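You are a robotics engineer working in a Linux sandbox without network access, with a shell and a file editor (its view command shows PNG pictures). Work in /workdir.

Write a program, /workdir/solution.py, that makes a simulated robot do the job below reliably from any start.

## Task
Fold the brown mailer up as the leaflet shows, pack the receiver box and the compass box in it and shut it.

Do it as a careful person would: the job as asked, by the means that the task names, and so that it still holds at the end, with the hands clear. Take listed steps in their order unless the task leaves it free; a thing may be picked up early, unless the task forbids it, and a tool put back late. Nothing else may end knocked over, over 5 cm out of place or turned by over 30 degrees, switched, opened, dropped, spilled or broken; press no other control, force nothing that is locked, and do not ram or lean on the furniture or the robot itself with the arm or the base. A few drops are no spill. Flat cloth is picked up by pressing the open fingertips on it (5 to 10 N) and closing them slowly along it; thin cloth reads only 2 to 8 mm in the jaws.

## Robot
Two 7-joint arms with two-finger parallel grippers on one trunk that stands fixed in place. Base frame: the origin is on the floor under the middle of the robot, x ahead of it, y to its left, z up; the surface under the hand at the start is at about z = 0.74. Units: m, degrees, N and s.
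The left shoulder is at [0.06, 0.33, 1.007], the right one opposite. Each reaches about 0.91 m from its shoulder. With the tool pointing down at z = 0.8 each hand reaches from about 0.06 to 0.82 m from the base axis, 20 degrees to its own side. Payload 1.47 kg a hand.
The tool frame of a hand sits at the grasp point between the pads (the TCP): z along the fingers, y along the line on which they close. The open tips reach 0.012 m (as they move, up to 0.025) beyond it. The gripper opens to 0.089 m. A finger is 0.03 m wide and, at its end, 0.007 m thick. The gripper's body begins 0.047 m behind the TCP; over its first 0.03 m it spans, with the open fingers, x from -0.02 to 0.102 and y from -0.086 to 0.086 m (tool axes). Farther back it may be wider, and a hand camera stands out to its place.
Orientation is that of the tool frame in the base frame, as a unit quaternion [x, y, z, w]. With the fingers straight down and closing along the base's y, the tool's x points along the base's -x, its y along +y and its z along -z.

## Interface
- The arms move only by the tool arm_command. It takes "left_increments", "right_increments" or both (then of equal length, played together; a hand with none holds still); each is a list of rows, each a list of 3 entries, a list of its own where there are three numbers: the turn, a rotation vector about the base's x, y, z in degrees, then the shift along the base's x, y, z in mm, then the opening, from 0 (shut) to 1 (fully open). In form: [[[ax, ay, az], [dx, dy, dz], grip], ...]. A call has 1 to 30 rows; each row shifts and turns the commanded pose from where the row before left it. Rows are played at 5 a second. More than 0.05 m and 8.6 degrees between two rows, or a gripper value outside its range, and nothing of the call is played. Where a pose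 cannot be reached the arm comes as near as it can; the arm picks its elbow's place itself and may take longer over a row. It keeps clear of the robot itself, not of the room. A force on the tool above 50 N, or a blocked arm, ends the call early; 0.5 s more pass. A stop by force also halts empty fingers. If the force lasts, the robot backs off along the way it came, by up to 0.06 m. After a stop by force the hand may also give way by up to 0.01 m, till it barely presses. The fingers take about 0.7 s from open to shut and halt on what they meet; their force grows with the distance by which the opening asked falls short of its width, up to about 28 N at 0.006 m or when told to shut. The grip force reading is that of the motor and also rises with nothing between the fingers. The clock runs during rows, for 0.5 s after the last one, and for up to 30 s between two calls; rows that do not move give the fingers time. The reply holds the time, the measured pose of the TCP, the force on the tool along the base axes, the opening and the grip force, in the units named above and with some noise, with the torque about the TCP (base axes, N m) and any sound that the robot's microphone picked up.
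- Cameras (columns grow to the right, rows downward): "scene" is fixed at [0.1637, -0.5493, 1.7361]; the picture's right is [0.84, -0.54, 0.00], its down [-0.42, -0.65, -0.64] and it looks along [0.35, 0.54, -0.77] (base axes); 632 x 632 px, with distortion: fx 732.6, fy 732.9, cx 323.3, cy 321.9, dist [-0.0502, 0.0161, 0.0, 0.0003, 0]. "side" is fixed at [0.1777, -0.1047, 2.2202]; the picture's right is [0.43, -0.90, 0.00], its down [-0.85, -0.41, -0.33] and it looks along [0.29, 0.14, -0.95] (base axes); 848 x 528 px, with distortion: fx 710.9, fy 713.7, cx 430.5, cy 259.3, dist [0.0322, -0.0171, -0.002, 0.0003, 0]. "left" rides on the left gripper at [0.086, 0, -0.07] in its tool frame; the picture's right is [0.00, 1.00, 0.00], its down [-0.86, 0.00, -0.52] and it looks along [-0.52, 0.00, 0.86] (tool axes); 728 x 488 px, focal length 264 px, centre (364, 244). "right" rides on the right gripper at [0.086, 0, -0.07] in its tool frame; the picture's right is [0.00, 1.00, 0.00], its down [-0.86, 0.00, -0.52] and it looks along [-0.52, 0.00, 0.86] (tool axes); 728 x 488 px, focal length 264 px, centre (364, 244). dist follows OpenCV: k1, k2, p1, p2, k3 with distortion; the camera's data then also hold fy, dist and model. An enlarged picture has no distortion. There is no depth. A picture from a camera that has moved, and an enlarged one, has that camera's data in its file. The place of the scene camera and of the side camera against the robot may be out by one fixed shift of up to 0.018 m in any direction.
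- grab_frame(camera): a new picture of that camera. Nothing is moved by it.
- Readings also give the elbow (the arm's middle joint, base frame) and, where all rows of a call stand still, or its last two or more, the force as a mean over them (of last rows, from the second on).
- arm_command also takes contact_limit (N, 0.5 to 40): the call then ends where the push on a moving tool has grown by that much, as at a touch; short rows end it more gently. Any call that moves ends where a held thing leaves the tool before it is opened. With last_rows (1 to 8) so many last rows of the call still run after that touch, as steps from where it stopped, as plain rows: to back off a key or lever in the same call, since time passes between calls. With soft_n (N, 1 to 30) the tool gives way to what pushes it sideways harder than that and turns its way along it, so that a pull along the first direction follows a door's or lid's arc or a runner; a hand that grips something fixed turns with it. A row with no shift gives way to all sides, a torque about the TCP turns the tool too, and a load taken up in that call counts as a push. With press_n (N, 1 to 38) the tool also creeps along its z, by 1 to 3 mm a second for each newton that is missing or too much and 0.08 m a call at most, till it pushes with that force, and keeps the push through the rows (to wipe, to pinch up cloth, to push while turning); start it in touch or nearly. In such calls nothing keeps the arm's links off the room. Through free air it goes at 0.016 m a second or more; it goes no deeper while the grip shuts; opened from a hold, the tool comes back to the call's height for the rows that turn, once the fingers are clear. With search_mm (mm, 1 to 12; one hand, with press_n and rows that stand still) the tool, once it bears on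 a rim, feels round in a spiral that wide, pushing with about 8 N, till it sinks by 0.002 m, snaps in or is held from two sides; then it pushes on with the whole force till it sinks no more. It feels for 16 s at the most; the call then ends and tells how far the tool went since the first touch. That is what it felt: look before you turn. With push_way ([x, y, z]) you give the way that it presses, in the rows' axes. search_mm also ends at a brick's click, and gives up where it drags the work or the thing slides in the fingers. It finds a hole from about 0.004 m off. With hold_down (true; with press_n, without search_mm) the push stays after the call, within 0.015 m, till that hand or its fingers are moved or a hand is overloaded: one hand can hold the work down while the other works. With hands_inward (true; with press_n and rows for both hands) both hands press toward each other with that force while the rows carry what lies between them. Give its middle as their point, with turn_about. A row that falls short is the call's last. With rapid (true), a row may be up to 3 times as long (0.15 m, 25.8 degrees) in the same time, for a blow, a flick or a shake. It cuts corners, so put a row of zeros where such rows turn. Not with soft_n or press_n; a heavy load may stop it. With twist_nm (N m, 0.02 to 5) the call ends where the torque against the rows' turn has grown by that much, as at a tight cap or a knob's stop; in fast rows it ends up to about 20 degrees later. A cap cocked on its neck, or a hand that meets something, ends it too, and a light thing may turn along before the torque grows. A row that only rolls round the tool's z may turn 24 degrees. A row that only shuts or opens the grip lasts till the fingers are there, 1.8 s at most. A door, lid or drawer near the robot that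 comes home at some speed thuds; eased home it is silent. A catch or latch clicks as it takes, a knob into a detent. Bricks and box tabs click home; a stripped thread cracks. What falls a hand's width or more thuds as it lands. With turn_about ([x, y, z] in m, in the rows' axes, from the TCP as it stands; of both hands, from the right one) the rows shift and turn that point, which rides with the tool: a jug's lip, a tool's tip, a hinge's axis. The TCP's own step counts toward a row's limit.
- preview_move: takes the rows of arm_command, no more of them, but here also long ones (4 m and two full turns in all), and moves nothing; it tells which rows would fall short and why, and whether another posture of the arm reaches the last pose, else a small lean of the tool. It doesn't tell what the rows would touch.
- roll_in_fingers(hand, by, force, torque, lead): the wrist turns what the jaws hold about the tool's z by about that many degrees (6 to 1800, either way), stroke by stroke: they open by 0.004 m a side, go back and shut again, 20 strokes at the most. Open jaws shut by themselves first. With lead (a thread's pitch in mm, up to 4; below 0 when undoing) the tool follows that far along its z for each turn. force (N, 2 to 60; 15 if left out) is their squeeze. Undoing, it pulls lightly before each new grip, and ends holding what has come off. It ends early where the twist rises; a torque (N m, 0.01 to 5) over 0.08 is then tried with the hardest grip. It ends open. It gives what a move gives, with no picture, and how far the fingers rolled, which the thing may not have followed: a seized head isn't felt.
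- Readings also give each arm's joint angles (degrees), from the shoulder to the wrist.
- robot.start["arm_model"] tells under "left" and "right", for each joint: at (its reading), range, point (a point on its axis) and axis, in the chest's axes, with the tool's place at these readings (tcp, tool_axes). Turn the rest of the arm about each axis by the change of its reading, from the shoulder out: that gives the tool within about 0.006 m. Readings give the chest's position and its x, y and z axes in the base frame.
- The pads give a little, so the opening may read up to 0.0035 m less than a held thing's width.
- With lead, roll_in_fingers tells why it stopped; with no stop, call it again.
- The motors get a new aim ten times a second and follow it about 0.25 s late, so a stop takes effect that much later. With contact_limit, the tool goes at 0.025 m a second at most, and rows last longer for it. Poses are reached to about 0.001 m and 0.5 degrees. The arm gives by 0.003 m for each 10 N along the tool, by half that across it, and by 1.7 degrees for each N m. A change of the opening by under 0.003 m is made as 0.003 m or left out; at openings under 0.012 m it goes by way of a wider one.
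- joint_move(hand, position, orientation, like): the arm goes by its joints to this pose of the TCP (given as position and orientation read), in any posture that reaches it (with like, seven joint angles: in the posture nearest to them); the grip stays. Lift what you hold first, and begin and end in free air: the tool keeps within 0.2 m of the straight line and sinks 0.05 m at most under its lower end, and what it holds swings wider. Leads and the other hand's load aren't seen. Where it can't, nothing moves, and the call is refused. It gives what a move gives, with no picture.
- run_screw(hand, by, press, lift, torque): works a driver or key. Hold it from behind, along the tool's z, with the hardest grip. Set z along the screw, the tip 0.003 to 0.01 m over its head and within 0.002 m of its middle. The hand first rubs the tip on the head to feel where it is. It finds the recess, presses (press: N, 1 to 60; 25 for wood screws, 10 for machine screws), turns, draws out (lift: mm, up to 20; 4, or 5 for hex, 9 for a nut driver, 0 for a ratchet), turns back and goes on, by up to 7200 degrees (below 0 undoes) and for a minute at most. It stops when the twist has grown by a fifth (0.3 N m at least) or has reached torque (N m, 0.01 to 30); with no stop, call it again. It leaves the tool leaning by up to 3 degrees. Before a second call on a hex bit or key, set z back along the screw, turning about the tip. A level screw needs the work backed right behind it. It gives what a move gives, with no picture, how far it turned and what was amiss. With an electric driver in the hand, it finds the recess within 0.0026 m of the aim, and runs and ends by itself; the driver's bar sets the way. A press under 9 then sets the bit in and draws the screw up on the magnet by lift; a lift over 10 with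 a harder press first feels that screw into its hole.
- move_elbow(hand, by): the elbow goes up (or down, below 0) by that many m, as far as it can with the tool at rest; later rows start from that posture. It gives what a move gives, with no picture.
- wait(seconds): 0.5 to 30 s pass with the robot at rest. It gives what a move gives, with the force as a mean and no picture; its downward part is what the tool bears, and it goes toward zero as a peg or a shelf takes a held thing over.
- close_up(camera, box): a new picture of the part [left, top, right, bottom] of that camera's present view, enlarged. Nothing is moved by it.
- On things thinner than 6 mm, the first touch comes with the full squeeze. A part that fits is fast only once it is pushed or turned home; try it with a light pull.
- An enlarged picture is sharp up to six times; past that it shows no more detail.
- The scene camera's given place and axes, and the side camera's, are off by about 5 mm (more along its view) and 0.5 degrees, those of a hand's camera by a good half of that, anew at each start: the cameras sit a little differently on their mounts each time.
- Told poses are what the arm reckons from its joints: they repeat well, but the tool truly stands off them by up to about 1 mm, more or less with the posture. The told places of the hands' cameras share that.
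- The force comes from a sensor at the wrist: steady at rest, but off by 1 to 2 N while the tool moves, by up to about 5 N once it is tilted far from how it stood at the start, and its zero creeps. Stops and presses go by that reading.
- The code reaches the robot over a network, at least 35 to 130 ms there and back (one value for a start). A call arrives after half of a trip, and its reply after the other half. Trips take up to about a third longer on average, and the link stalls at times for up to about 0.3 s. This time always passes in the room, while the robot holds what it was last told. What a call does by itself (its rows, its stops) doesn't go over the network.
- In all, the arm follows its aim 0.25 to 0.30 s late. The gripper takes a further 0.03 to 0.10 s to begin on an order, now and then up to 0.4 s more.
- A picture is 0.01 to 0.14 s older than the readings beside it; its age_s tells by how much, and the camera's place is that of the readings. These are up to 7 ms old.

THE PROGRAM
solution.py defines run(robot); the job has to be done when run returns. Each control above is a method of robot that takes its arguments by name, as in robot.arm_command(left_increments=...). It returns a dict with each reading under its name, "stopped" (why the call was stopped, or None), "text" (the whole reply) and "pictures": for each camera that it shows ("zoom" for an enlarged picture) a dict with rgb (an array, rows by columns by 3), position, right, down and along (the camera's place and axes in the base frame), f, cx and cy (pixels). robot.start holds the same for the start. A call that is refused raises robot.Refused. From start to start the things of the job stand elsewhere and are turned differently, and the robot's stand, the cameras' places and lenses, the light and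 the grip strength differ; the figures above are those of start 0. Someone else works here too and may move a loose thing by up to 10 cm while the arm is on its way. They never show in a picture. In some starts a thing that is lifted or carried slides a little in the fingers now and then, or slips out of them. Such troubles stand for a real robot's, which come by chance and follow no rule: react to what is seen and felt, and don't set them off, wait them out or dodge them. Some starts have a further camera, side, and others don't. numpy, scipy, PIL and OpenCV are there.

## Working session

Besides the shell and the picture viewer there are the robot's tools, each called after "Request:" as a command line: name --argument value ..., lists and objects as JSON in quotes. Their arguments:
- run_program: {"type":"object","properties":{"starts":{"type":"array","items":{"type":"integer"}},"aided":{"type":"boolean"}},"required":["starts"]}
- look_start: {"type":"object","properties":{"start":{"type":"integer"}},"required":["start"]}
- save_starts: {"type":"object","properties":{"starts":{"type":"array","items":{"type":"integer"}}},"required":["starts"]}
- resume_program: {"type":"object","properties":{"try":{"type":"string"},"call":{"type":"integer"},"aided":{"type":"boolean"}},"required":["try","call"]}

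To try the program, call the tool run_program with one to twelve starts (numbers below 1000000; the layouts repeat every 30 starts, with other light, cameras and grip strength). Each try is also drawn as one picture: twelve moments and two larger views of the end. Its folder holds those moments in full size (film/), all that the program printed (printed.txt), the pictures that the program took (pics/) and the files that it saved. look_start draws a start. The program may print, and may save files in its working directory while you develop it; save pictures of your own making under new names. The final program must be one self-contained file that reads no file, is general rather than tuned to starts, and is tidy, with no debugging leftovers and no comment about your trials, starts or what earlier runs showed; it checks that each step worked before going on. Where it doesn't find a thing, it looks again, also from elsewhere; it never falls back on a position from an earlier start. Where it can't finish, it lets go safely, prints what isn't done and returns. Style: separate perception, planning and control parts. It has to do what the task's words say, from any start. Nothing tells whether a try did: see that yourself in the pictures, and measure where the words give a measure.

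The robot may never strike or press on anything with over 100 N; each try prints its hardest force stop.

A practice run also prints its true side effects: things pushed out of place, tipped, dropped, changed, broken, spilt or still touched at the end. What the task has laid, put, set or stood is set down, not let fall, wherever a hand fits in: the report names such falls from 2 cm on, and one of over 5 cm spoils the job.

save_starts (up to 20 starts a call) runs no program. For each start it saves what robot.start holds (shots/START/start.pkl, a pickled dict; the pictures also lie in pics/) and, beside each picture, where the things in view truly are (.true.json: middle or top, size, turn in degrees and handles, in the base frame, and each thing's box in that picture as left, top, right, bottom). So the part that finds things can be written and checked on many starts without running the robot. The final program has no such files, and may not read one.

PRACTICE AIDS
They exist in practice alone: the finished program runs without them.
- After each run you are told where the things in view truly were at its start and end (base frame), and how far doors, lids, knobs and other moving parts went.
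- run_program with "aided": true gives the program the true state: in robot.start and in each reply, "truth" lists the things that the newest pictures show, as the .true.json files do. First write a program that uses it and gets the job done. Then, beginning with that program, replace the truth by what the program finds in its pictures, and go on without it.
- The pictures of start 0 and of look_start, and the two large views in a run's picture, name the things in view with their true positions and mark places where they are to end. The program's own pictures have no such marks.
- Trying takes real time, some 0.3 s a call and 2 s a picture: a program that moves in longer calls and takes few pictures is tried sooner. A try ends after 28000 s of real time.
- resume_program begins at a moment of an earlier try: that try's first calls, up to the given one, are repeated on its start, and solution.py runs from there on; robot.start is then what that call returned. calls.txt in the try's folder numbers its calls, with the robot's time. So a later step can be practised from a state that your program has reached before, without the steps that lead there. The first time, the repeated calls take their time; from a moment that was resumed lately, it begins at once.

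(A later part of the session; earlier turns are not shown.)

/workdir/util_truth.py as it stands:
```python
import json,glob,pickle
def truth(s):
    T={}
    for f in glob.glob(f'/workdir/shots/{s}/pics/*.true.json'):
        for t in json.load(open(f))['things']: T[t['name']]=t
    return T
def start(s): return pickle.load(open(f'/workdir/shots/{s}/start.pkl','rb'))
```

View /workdir/pics/scenes0.png

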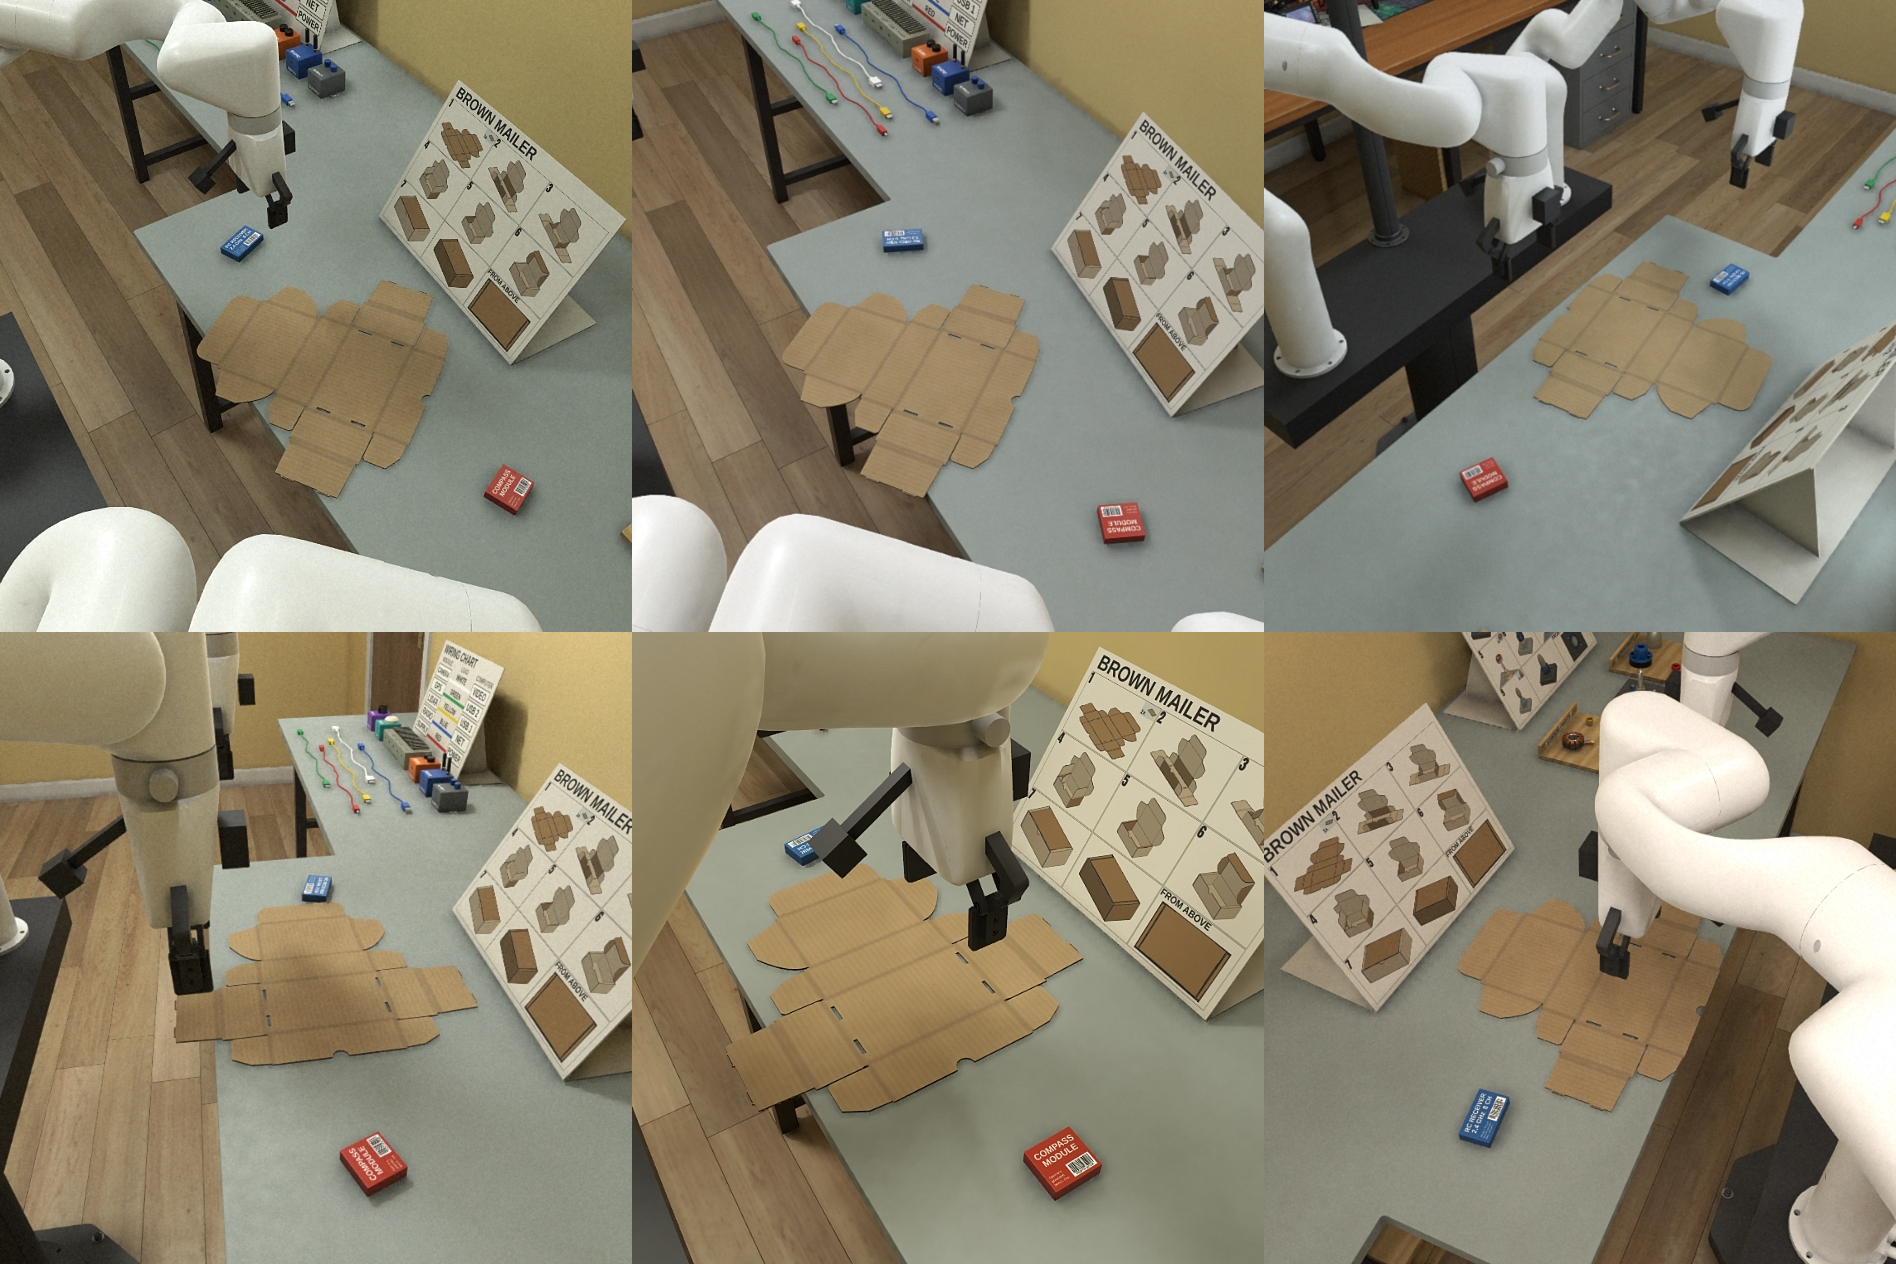

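View /workdir/pics/scenes1.png

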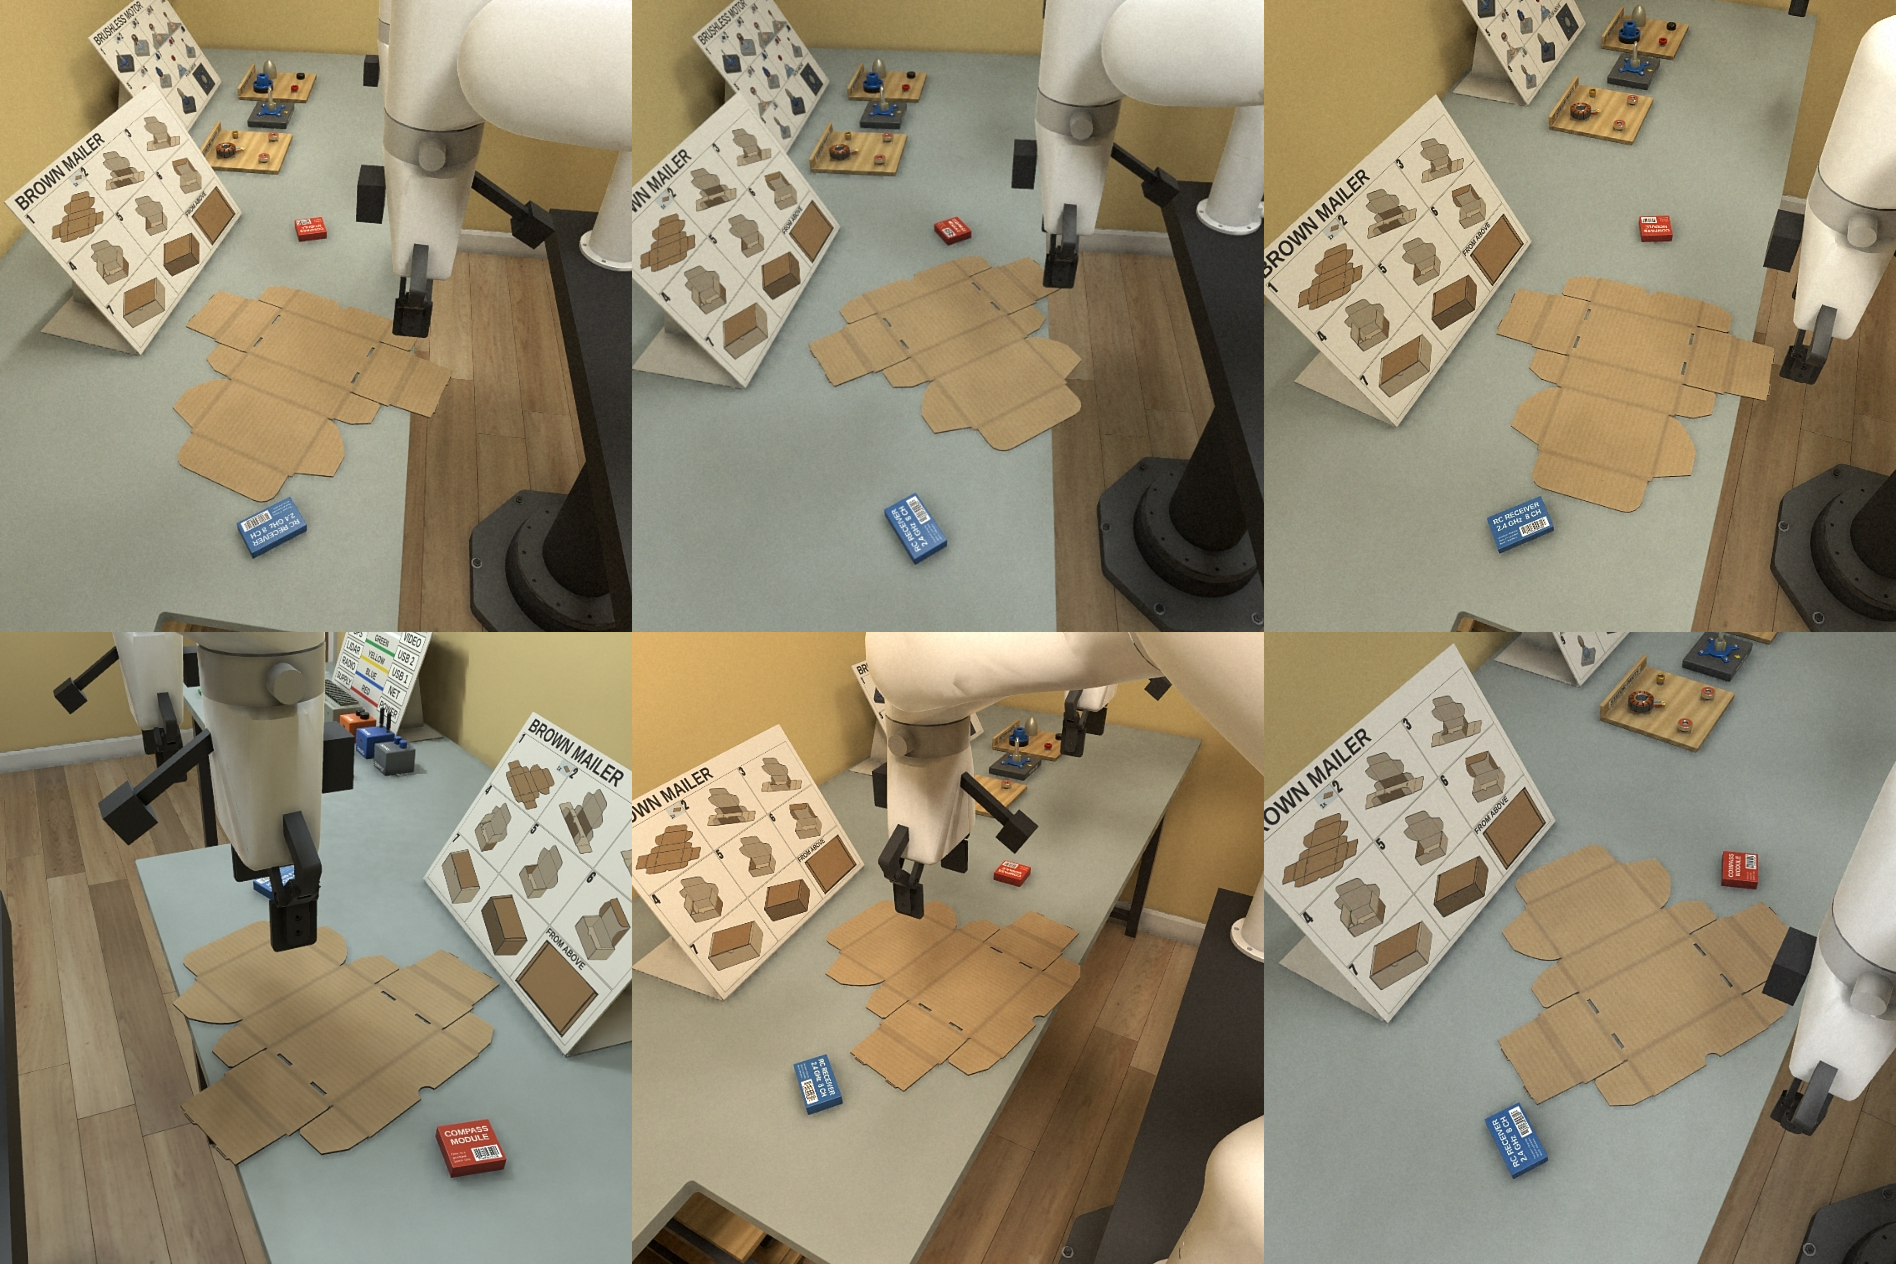

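```bash
cd /workdir; python3 -c "
from util_truth import *
import numpy as np
acc={}
for s in range(30):
    T=truth(s)
    m=T['brown mailer']; c=np.array(m['centre']); 
    # refine yaw from far parts
    a=np.radians(m['yaw']); R=np.array([[np.cos(a),np.sin(a),0],[-np.sin(a),np.cos(a),0],[0,0,1]])
    for n,t in T.items():
        if 'mailer' in n:
            for k in ['centre','pivot','top']:
                if k in t: acc.setdefault((n,k),[]).append(R@(np.array(t[k])-c)*1000)
            if 'handles' in t: acc.setdefault((n,'handle'),[]).append(R@(np.array(t['handles'][0])-c)*1000)
            if 'axis' in t: acc.setdefault((n,'axis'),[]).append(R@(np.array(t['axis'])))
            if 'shut_open' in t: acc.setdefault((n,'so'),[]).append(t['shut_open'])
for k in sorted(acc): print(k,len(acc[k]),np.round(np.mean(acc[k],0),2),np.round(np.std(acc[k],0),1))
"
cat > solution.py <<'E'
import numpy as np
from PIL import Image
def run(robot):
    r=robot.close_up(camera='scene',box=[370,70,632,370])
    r=robot.close_up(camera='side',box=[390,10,620,230])
    print(r['text'])
    print(robot.start.get('truth'))
    print(dir(robot))
E
```

```text
('brown mailer', 'centre') 30 [0. 0. 0.] [0. 0. 0.]
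('brown mailer back wall', 'axis') 25 [ 1. -0.  0.] [0. 0. 0.]
('brown mailer back wall', 'centre') 25 [ 0.13 86.16  0.  ] [0.5 0.3 0. ]
('brown mailer back wall', 'pivot') 25 [-3.000e-02  5.662e+01  0.000e+00] [0.4 0.4 0. ]
('brown mailer back wall', 'so') 25 [90.  0.] [0. 0.]
('brown mailer front wall', 'axis') 23 [-1.  0.  0.] [0. 0. 0.]
('brown mailer front wall', 'centre') 23 [ -0.12 -85.75   0.  ] [0.4 0.4 0. ]
('brown mailer front wall', 'pivot') 23 [ -0.2  -56.32   0.  ] [0.5 0.4 0. ]
('brown mailer front wall', 'so') 23 [90.  0.] [0. 0.]
('brown mailer inside', 'top') 30 [-0.11  4.04  2.  ] [0.4 0.3 0. ]
('brown mailer left back ear', 'axis') 25 [0. 1. 0.] [0. 0. 0.]
('brown mailer left back ear', 'centre') 25 [-114.81   84.83    0.  ] [0.6 0.7 0. ]
('brown mailer left back ear', 'handle') 25 [-134.2   81.     0. ] [0.5 0.6 0. ]
('brown mailer left back ear', 'pivot') 25 [-89.79  86.95   0.  ] [0.6 0.5 0. ]
('brown mailer left back ear', 'so') 25 [90.  0.] [0. 0.]
('brown mailer left front ear', 'axis') 26 [0. 1. 0.] [0. 0. 0.]
('brown mailer left front ear', 'centre') 26 [-115.05  -84.45    0.  ] [0.6 0.7 0. ]
('brown mailer left front ear', 'handle') 26 [-134.52  -80.51    0.  ] [0.6 0.7 0. ]
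('brown mailer left front ear', 'pivot') 26 [-90.05 -86.63   0.  ] [0.5 0.5 0. ]
('brown mailer left front ear', 'so') 26 [90.  0.] [0. 0.]
('brown mailer left inner wall', 'axis') 27 [0. 1. 0.] [0. 0. 0.]
('brown mailer left inner wall', 'centre') 27 [-188.11    0.3     0.  ] [0.4 0.9 0. ]
('brown mailer left inner wall', 'handle') 27 [-209.46    0.3     0.  ] [0.4 1.  0. ]
('brown mailer left inner wall', 'pivot') 27 [-159.09    0.26    0.  ] [0.4 0.7 0. ]
('brown mailer left inner wall', 'so') 27 [90.  0.] [0. 0.]
('brown mailer left lid wing', 'axis') 23 [0. 1. 0.] [0. 0. 0.]
('brown mailer left lid wing', 'centre') 23 [-103.45  171.43    0.  ] [0.8 0.6 0. ]
('brown mailer left lid wing', 'handle') 23 [-123.67  183.04    0.  ] [0.9 0.6 0. ]
('brown mailer left lid wing', 'pivot') 23 [-81.76 168.91   0.  ] [0.8 0.6 0. ]
('brown mailer left lid wing', 'so') 23 [90.  0.] [0. 0.]
('brown mailer left outer wall', 'axis') 28 [0. 1. 0.] [0. 0. 0.]
('brown mailer left outer wall', 'centre') 28 [-123.02    0.19    0.  ] [0.3 0.8 0. ]
('brown mailer left outer wall', 'pivot') 28 [-93.31   0.16   0.  ] [0.4 0.6 0. ]
('brown mailer left outer wall', 'so') 28 [90.  0.] [0. 0.]
('brown mailer left wall top', 'axis') 27 [0. 1. 0.] [0. 0. 0.]
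('brown mailer left wall top', 'centre') 27 [-155.98    0.18    0.  ] [0.4 0.7 0. ]
('brown mailer left wall top', 'pivot') 27 [-152.36    0.26    0.  ] [0.5 0.8 0. ]
('brown mailer left wall top', 'so') 27 [90.  0.] [0. 0.]
('brown mailer lid', 'axis') 22 [ 1. -0.  0.] [0. 0. 0.]
('brown mailer lid', 'centre') 22 [1.4000e-01 1.7051e+02 0.0000e+00] [0.8 0.5 0. ]
('brown mailer lid', 'pivot') 22 [7.0000e-02 1.1555e+02 0.0000e+00] [0.7 0.4 0. ]
('brown mailer lid', 'so') 22 [90.  0.] [0. 0.]
('brown mailer right back ear', 'axis') 17 [-0. -1.  0.] [0. 0. 0.]
('brown mailer right back ear', 'centre') 17 [115.06  84.34   0.  ] [0.6 0.7 0. ]
('brown mailer right back ear', 'handle') 17 [134.66  80.52   0.  ] [0.7 0.7 0. ]
('brown mailer right back ear', 'pivot') 17 [90.16 86.54  0.  ] [0.6 0.5 0. ]
('brown mailer right back ear', 'so') 17 [90.  0.] [0. 0.]
('brown mailer right front ear', 'axis') 16 [-0. -1.  0.] [0. 0. 0.]
('brown mailer right front ear', 'centre') 16 [114.59 -84.77   0.  ] [0.6 0.5 0. ]
('brown mailer right front ear', 'handle') 16 [133.81 -81.01   0.  ] [0.5 0.6 0. ]
('brown mailer right front ear', 'pivot') 16 [ 89.66 -86.9    0.  ] [0.6 0.4 0. ]
('brown mailer right front ear', 'so') 16 [90.  0.] [0. 0.]
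('brown mailer right inner wall', 'axis') 9 [-0. -1.  0.] [0. 0. 0.]
('brown mailer right inner wall', 'centre') 9 [187.97  -0.66   0.  ] [0.4 0.7 0. ]
('brown mailer right inner wall', 'handle') 9 [209.37  -0.59   0.  ] [0.4 0.8 0. ]
('brown mailer right inner wall', 'pivot') 9 [159.06  -0.33   0.  ] [0.4 0.4 0. ]
('brown mailer right inner wall', 'so') 9 [90.  0.] [0. 0.]
('brown mailer right lid wing', 'axis') 17 [-0. -1.  0.] [0. 0. 0.]
('brown mailer right lid wing', 'centre') 17 [104.06 171.06   0.  ] [0.8 0.7 0. ]
('brown mailer right lid wing', 'handle') 17 [124.41 182.62   0.  ] [1.  0.6 0. ]
('brown mailer right lid wing', 'pivot') 17 [ 82.39 168.65   0.  ] [0.9 0.4 0. ]
('brown mailer right lid wing', 'so') 17 [90.  0.] [0. 0.]
('brown mailer right outer wall', 'axis') 18 [-0. -1.  0.] [0. 0. 0.]
('brown mailer right outer wall', 'centre') 18 [123.01  -0.37   0.  ] [0.4 0.6 0. ]
('brown mailer right outer wall', 'pivot') 18 [93.08 -0.25  0.  ] [0.4 0.4 0. ]
('brown mailer right outer wall', 'so') 18 [90.  0.] [0. 0.]
('brown mailer right wall top', 'axis') 10 [-0. -1.  0.] [0. 0. 0.]
('brown mailer right wall top', 'centre') 10 [155.71  -0.41   0.  ] [0.4 0.6 0. ]
('brown mailer right wall top', 'pivot') 10 [152.18  -0.37   0.  ] [0.4 0.5 0. ]
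('brown mailer right wall top', 'so') 10 [90.  0.] [0. 0.]
('brown mailer tuck flap', 'axis') 19 [ 1. -0.  0.] [0. 0. 0.]
('brown mailer tuck flap', 'centre') 19 [  0.52 251.12   0.  ] [1.2 0.2 0. ]
('brown mailer tuck flap', 'handle') 19 [  0.53 269.1    0.  ] [1.2 0.4 0. ]
('brown mailer tuck flap', 'pivot') 19 [  0.43 225.07   0.  ] [1.1 0.3 0. ]
('brown mailer tuck flap', 'so') 19 [90.  0.] [0. 0.]
```

Request:
run_program --starts '[0]' --aided true

```text
start 0: the program ran to its end; ended at 0 s after 2 calls; force stops 0; side effects: none; picture: runs/003_start0/film.png
truly, at the start (base frame, m): brown mailer middle [0.606, 0.006, 0.741], turned 33.0 degrees; receiver box middle [0.59, 0.383, 0.748], turned 22.0 degrees; brown mailer inside top [0.603, 0.01, 0.743], turned 33.0 degrees; compass box middle [0.668, -0.282, 0.748], turned 21.0 degrees; brown mailer right lid wing middle [0.601, 0.206, 0.741], turned to 0.0 degrees (shut 90.0, open 0.0); brown mailer tuck flap middle [0.471, 0.218, 0.741], turned to -0.0 degrees (shut 90.0, open 0.0); brown mailer lid middle [0.514, 0.15, 0.741], turned to -0.0 degrees (shut 90.0, open 0.0); brown mailer right back ear middle [0.657, 0.139, 0.741], turned to 0.0 degrees (shut 90.0, open 0.0); brown mailer back wall middle [0.559, 0.079, 0.741], turned to -0.0 degrees (shut 90.0, open 0.0); brown mailer left lid wing middle [0.426, 0.095, 0.741], turned to 0.0 degrees (shut 90.0, open 0.0); brown mailer right outer wall middle [0.709, 0.072, 0.741], turned to -0.0 degrees (shut 90.0, open 0.0); brown mailer right wall top middle [0.737, 0.09, 0.741], turned to 0.0 degrees (shut 90.0, open 0.0); brown mailer right inner wall middle [0.764, 0.107, 0.741], turned to 0.0 degrees (shut 90.0, open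 0.0); brown mailer left back ear middle [0.463, 0.016, 0.741], turned to 0.0 degrees (shut 90.0, open 0.0); brown mailer left outer wall middle [0.502, -0.06, 0.741], turned to -0.0 degrees (shut 90.0, open 0.0); brown mailer right front ear middle [0.748, -0.003, 0.741], turned to -0.0 degrees (shut 90.0, open 0.0)
truly, at the end (base frame, m): brown mailer middle [0.606, 0.006, 0.741], turned 33.0 degrees; receiver box middle [0.59, 0.383, 0.748], turned 22.0 degrees; brown mailer inside top [0.603, 0.01, 0.743], turned 33.0 degrees; compass box middle [0.668, -0.282, 0.748], turned 21.0 degrees; brown mailer right lid wing middle [0.601, 0.206, 0.741], turned to 0.0 degrees (shut 90.0, open 0.0); brown mailer tuck flap middle [0.471, 0.218, 0.741], turned to -0.0 degrees (shut 90.0, open 0.0); brown mailer lid middle [0.514, 0.15, 0.741], turned to -0.0 degrees (shut 90.0, open 0.0); brown mailer right back ear middle [0.657, 0.139, 0.741], turned to 0.0 degrees (shut 90.0, open 0.0); brown mailer back wall middle [0.559, 0.079, 0.741], turned to -0.0 degrees (shut 90.0, open 0.0); brown mailer left lid wing middle [0.426, 0.095, 0.741], turned to 0.0 degrees (shut 90.0, open 0.0); brown mailer right outer wall middle [0.709, 0.072, 0.741], turned to -0.0 degrees (shut 90.0, open 0.0); brown mailer right wall top middle [0.737, 0.09, 0.741], turned to 0.0 degrees (shut 90.0, open 0.0); brown mailer right inner wall middle [0.764, 0.107, 0.741], turned to 0.0 degrees (shut 90.0, open 0.0); brown mailer left back ear middle [0.463, 0.016, 0.741], turned to 0.0 degrees (shut 90.0, open 0.0); brown mailer left outer wall middle [0.502, -0.06, 0.741], turned to -0.0 degrees (shut 90.0, open 0.0); brown mailer right front ear middle [0.748, -0.003, 0.741], turned to -0.0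 degrees (shut 90.0, open 0.0)
truly, parts that move: brown mailer right lid wing turns from 90 (shut) to 0 (open) degrees: 0 at the start, 0 to 0 on the way, 0 at the end; brown mailer tuck flap turns from 90 (shut) to 0 (open) degrees: -0 at the start, -0 to -0 on the way, -0 at the end; brown mailer lid turns from 90 (shut) to 0 (open) degrees: -0 at the start, -0 to -0 on the way, -0 at the end; brown mailer right back ear turns from 90 (shut) to 0 (open) degrees: 0 at the start, 0 to 0 on the way, 0 at the end; brown mailer back wall turns from 90 (shut) to 0 (open) degrees: -0 at the start, -0 to -0 on the way, -0 at the end; brown mailer left lid wing turns from 90 (shut) to 0 (open) degrees: 0 at the start, 0 to 0 on the way, 0 at the end; brown mailer right outer wall turns from 90 (shut) to 0 (open) degrees: -0 at the start, -0 to -0 on the way, -0 at the end; brown mailer right wall top turns from 90 (shut) to 0 (open) degrees: 0 at the start, 0 to 0 on the way, 0 at the end
, 'centre': [0.514, 0.15, 0.741], 'moves': 'turns', 'axis': [0.84, 0.54, 0.0], 'pivot': [0.543, 0.104, 0.741], 'now': -0.0, 'shut_open': [90.0, 0.0]}, {'name': 'brown mailer right back ear', 'centre': [0.657, 0.139, 0.741], 'handles': [[0.675, 0.147, 0.741]], 'moves': 'turns', 'axis': [0.54, -0.84, 0.0], 'pivot': [0.635, 0.128, 0.741], 'now': 0.0, 'shut_open': [90.0, 0.0]}, {'name': 'brown mailer back wall', 'centre': [0.559, 0.079, 0.741], 'moves': 'turns', 'axis': [0.84, 0.54, 0.0], 'pivot': [0.575, 0.054, 0.741], 'now': -0.0, 'shut_open': [90.0, 0.0]}, {'name': 'brown mailer left lid wing', 'centre': [0.426, 0.095, 0.741], 'handles': [[0.403, 0.094, 0.741]], 'moves': 'turns', 'axis': [-0.54, 0.84, 0.0], 'pivot': [0.446, 0.105, 0.741], 'now': 0.0, 'shut_open': [90.0, 0.0]}, {'name': 'brown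 mailer right outer wall', 'centre': [0.709, 0.072, 0.741], 'moves': 'turns', 'axis': [0.54, -0.84, 0.0], 'pivot': [0.684, 0.056, 0.741], 'now': -0.0, 'shut_open': [90.0, 0.0]}, {'name': 'brown mailer right wall top', 'centre': [0.737, 0.09, 0.741], 'moves': 'turns', 'axis': [0.54, -0.84, 0.0], 'pivot': [0.734, 0.088, 0.741], 'now': 0.0, 'shut_open': [90.0, 0.0]}, {'name': 'brown mailer right inner wall', 'centre': [0.764, 0.107, 0.741], 'handles': [[0.782, 0.119, 0.741]], 'moves': 'turns', 'axis': [0.54, -0.84, 0.0], 'pivot': [0.74, 0.092, 0.741], 'now': 0.0, 'shut_open': [90.0, 0.0]}, {'name': 'brown mailer left back ear', 'centre': [0.463, 0.016, 0.741], 'handles': [[0.449, 0.002, 0.741]], 'moves': 'turns', 'axis': [-0.54, 0.84, 0.0], 'pivot': [0.483, 0.031, 0.741], 'now': 0.0, 'shut_open': [90.0, 0.0]}, {'name': 'brown mailer left outer wall', 'centre': [0.502, -0.06, 0.741], 'moves': 'turns', 'axis': [-0.54, 0.84, 0.0], 'pivot': [0.527, -0.044, 0.741], 'now': -0.0, 'shut_open': [90.0, 0.0]}, {'name': 'brown mailer right front ear', 'centre': [0.748, -0.003, 0.741], 'handles': [[0.762, 0.01, 0.741]], 'moves': 'turns', 'axis': [0.54, -0.84, 0.0], 'pivot': [0.728, -0.019, 0.741], 'now': -0.0, 'shut_open': [90.0, 0.0]}]
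['Refused', '__class__', '__delattr__', '__dict__', '__dir__', '__doc__', '__eq__', '__firstlineno__', '__format__', '__ge__', '__getattr__', '__getattribute__', '__getstate__', '__gt__', '__hash__', '__init__', '__init_subclass__', '__le__', '__lt__', '__module__', '__ne__', '__new__', '__reduce__', '__reduce_ex__', '__repr__', '__setattr__', '__sizeof__', '__static_attributes__', '__str__', '__subclasshook__', '__weakref__', '_answer', '_n', 'start']
```

```bash
cd /workdir; ls -R runs/; cat runs/003_start0/calls.txt; head -c 600 runs/003_start0/printed.txt
```

```text
runs/:
003_start0

runs/003_start0:
calls.txt
film
film.png
pics
printed.txt
solution.py

runs/003_start0/film:
00_0s.png
01_0s.png
02_0s.png
03_0s.png
04_0s.png
05_0s.png
06_0s.png
07_0s.png
08_0s.png
09_0s.png
10_0s.png
11_0s.png

runs/003_start0/pics:
000_left.json
000_left.png
000_right.json
000_right.png
000_scene.json
000_scene.png
000_side.json
000_side.png
001_zoom.json
001_zoom.png
002_zoom.json
002_zoom.png
1 0.1 s close_up
2 0.2 s close_up
2.42 times; it has an f, cx and cy of its own
[{'name': 'brown mailer', 'centre': [0.606, 0.006, 0.741], 'size': [0.186, 0.113, 0.003], 'yaw': 33.0, 'tilt': 0, 'foot_top_z': [0.74, 0.743]}, {'name': 'receiver box', 'centre': [0.59, 0.383, 0.748], 'size': [0.075, 0.045, 0.016], 'yaw': 22.0, 'tilt': 0, 'foot_top_z': [0.74, 0.756]}, {'name': 'brown mailer inside', 'top': [0.603, 0.01, 0.743], 'size': [0.142, 0.086], 'yaw': 33.0}, {'name': 'compass box', 'centre': [0.668, -0.282, 0.748], 'size': [0.056, 0.052, 0.017], 'yaw': 21.0, 'tilt': 0, 'foot_top_z': [0.74, 0.757]}, {'name': 'brown mailer rig
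```

View /workdir/runs/003_start0/pics/001_zoom.png

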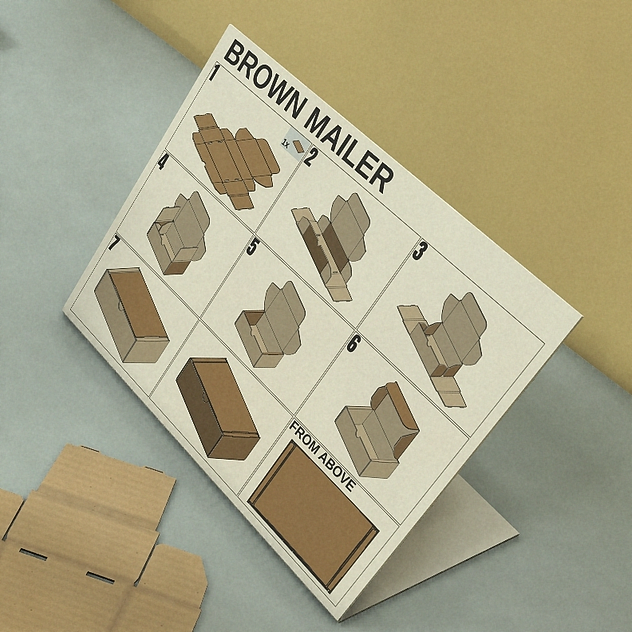

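View /workdir/runs/003_start0/film.png

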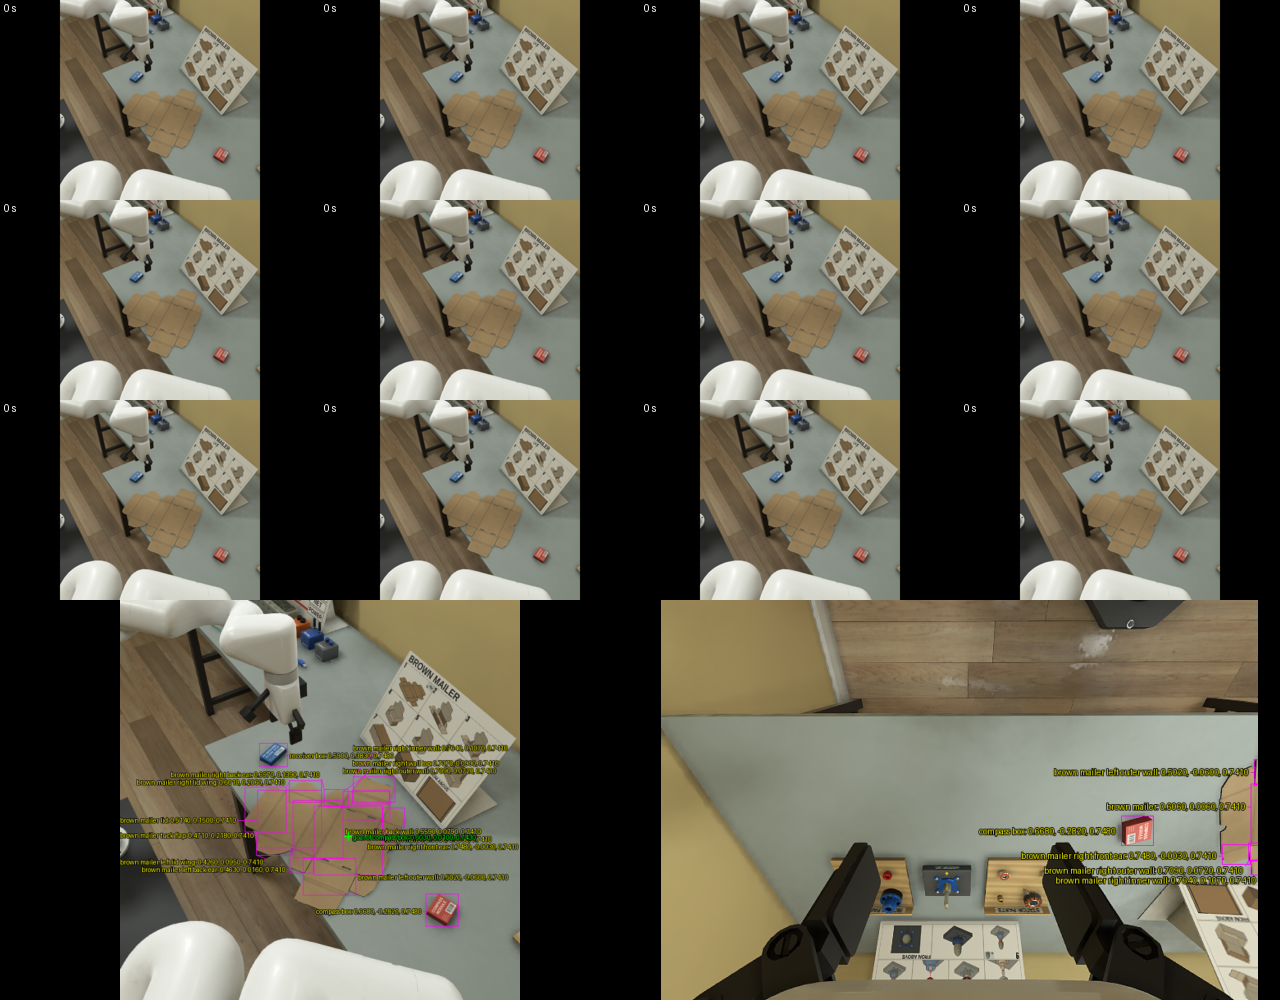

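```bash
cd /workdir; cat > solution.py <<'E'
import numpy as np
from PIL import Image
def run(robot):
    B=[[440,60,545,165],[510,85,620,195],[400,120,500,220],[470,155,580,265],[545,195,632,300],[380,175,490,285],[430,215,540,325],[500,265,610,375],
       [80,330,260,510],[100,200,300,400],[280,260,460,440],[230,350,410,530],[250,170,410,330]]
    ims=[robot.close_up(camera='scene',box=b)['pictures']['zoom']['rgb'] for b in B]
    W=Image.new('RGB',(632*3,632*3))
    for i,im in enumerate(ims[:8]): W.paste(Image.fromarray(im),(632*(i%3),632*(i//3)))
    W.save('leaf.png')
    W=Image.new('RGB',(632*3,632*2))
    for i,im in enumerate(ims[8:]): W.paste(Image.fromarray(im),(632*(i%3),632*(i//3)))
    W.save('blank.png')
E
```

```text
(no output)
```

Request:
run_program --starts '[4]'

```text
start 4: the program ran to its end; ended at 1 s after 13 calls; force stops 0; side effects: none; picture: runs/004_start4/film.png
truly, at the start (base frame, m): brown mailer middle [0.495, 0.07, 0.741], turned 0.0 degrees; receiver box middle [0.524, 0.414, 0.748], turned -170.0 degrees; brown mailer inside top [0.495, 0.074, 0.743], turned 0.0 degrees; compass box middle [0.507, -0.2, 0.748], turned 0.0 degrees; brown mailer front wall middle [0.495, -0.016, 0.741], turned to 0.0 degrees (shut 90.0, open 0.0); brown mailer left front ear middle [0.38, -0.015, 0.741], turned to -0.0 degrees (shut 90.0, open 0.0); brown mailer right front ear middle [0.61, -0.014, 0.741], turned to -0.0 degrees (shut 90.0, open 0.0); brown mailer left outer wall middle [0.372, 0.07, 0.741], turned to -0.0 degrees (shut 90.0, open 0.0); brown mailer left lid wing middle [0.391, 0.241, 0.741], turned to 0.0 degrees (shut 90.0, open 0.0); brown mailer left wall top middle [0.339, 0.07, 0.741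], turned to -0.0 degrees (shut 90.0, open 0.0); brown mailer left back ear middle [0.38, 0.155, 0.741], turned to 0.0 degrees (shut 90.0, open 0.0); brown mailer lid middle [0.495, 0.241, 0.741], turned to -0.0 degrees (shut 90.0, open 0.0); brown mailer back wall middle [0.495, 0.156, 0.741], turned to -0.0 degrees (shut 90.0, open 0.0); brown mailer left inner wall middle [0.307, 0.07, 0.741], turned to -0.0 degrees (shut 90.0, open 0.0); brown mailer right outer wall middle [0.618, 0.07, 0.741], turned to -0.0 degrees (shut 90.0, open 0.0); brown mailer tuck flap middle [0.495, 0.321, 0.741], turned to -0.0 degrees (shut 90.0, open 0.0)
truly, at the end (base frame, m): brown mailer middle [0.495, 0.07, 0.741], turned 0.0 degrees; receiver box middle [0.524, 0.414, 0.748], turned -170.0 degrees; brown mailer inside top [0.495, 0.074, 0.743], turned 0.0 degrees; compass box middle [0.507, -0.2, 0.748], turned 0.0 degrees; brown mailer front wall middle [0.495, -0.016, 0.741], turned to 0.0 degrees (shut 90.0, open 0.0); brown mailer left front ear middle [0.38, -0.015, 0.741], turned to -0.0 degrees (shut 90.0, open 0.0); brown mailer right front ear middle [0.61, -0.014, 0.741], turned to -0.0 degrees (shut 90.0, open 0.0); brown mailer left outer wall middle [0.372, 0.07, 0.741], turned to -0.0 degrees (shut 90.0, open 0.0); brown mailer left lid wing middle [0.391, 0.241, 0.741], turned to 0.0 degrees (shut 90.0, open 0.0); brown mailer left wall top middle [0.339, 0.07, 0.741], turned to -0.0 degrees (shut 90.0, open 0.0); brown mailer left back ear middle [0.38, 0.155, 0.741], turned to 0.0 degrees (shut 90.0, open 0.0); brown mailer lid middle [0.495, 0.241, 0.741], turned to -0.0 degrees (shut 90.0, open 0.0); brown mailer back wall middle [0.495, 0.156, 0.741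], turned to -0.0 degrees (shut 90.0, open 0.0); brown mailer left inner wall middle [0.307, 0.07, 0.741], turned to -0.0 degrees (shut 90.0, open 0.0); brown mailer right outer wall middle [0.618, 0.07, 0.741], turned to -0.0 degrees (shut 90.0, open 0.0); brown mailer tuck flap middle [0.495, 0.321, 0.741], turned to -0.0 degrees (shut 90.0, open 0.0)
truly, parts that move: brown mailer front wall turns from 90 (shut) to 0 (open) degrees: 0 at the start, 0 to 0 on the way, 0 at the end; brown mailer left front ear turns from 90 (shut) to 0 (open) degrees: -0 at the start, -0 to -0 on the way, -0 at the end; brown mailer right front ear turns from 90 (shut) to 0 (open) degrees: -0 at the start, -0 to -0 on the way, -0 at the end; brown mailer left outer wall turns from 90 (shut) to 0 (open) degrees: -0 at the start, -0 to -0 on the way, -0 at the end; brown mailer left lid wing turns from 90 (shut) to 0 (open) degrees: 0 at the start, 0 to 0 on the way, 0 at the end; brown mailer left wall top turns from 90 (shut) to 0 (open) degrees: -0 at the start, -0 to -0 on the way, -0 at the end; brown mailer left back ear turns from 90 (shut) to 0 (open) degrees: 0 at the start, 0 to 0 on the way, 0 at the end; brown mailer lid turns from 90 (shut) to 0 (open) degrees: -0 at the start, -0 to -0 on the way, -0 at the end
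```

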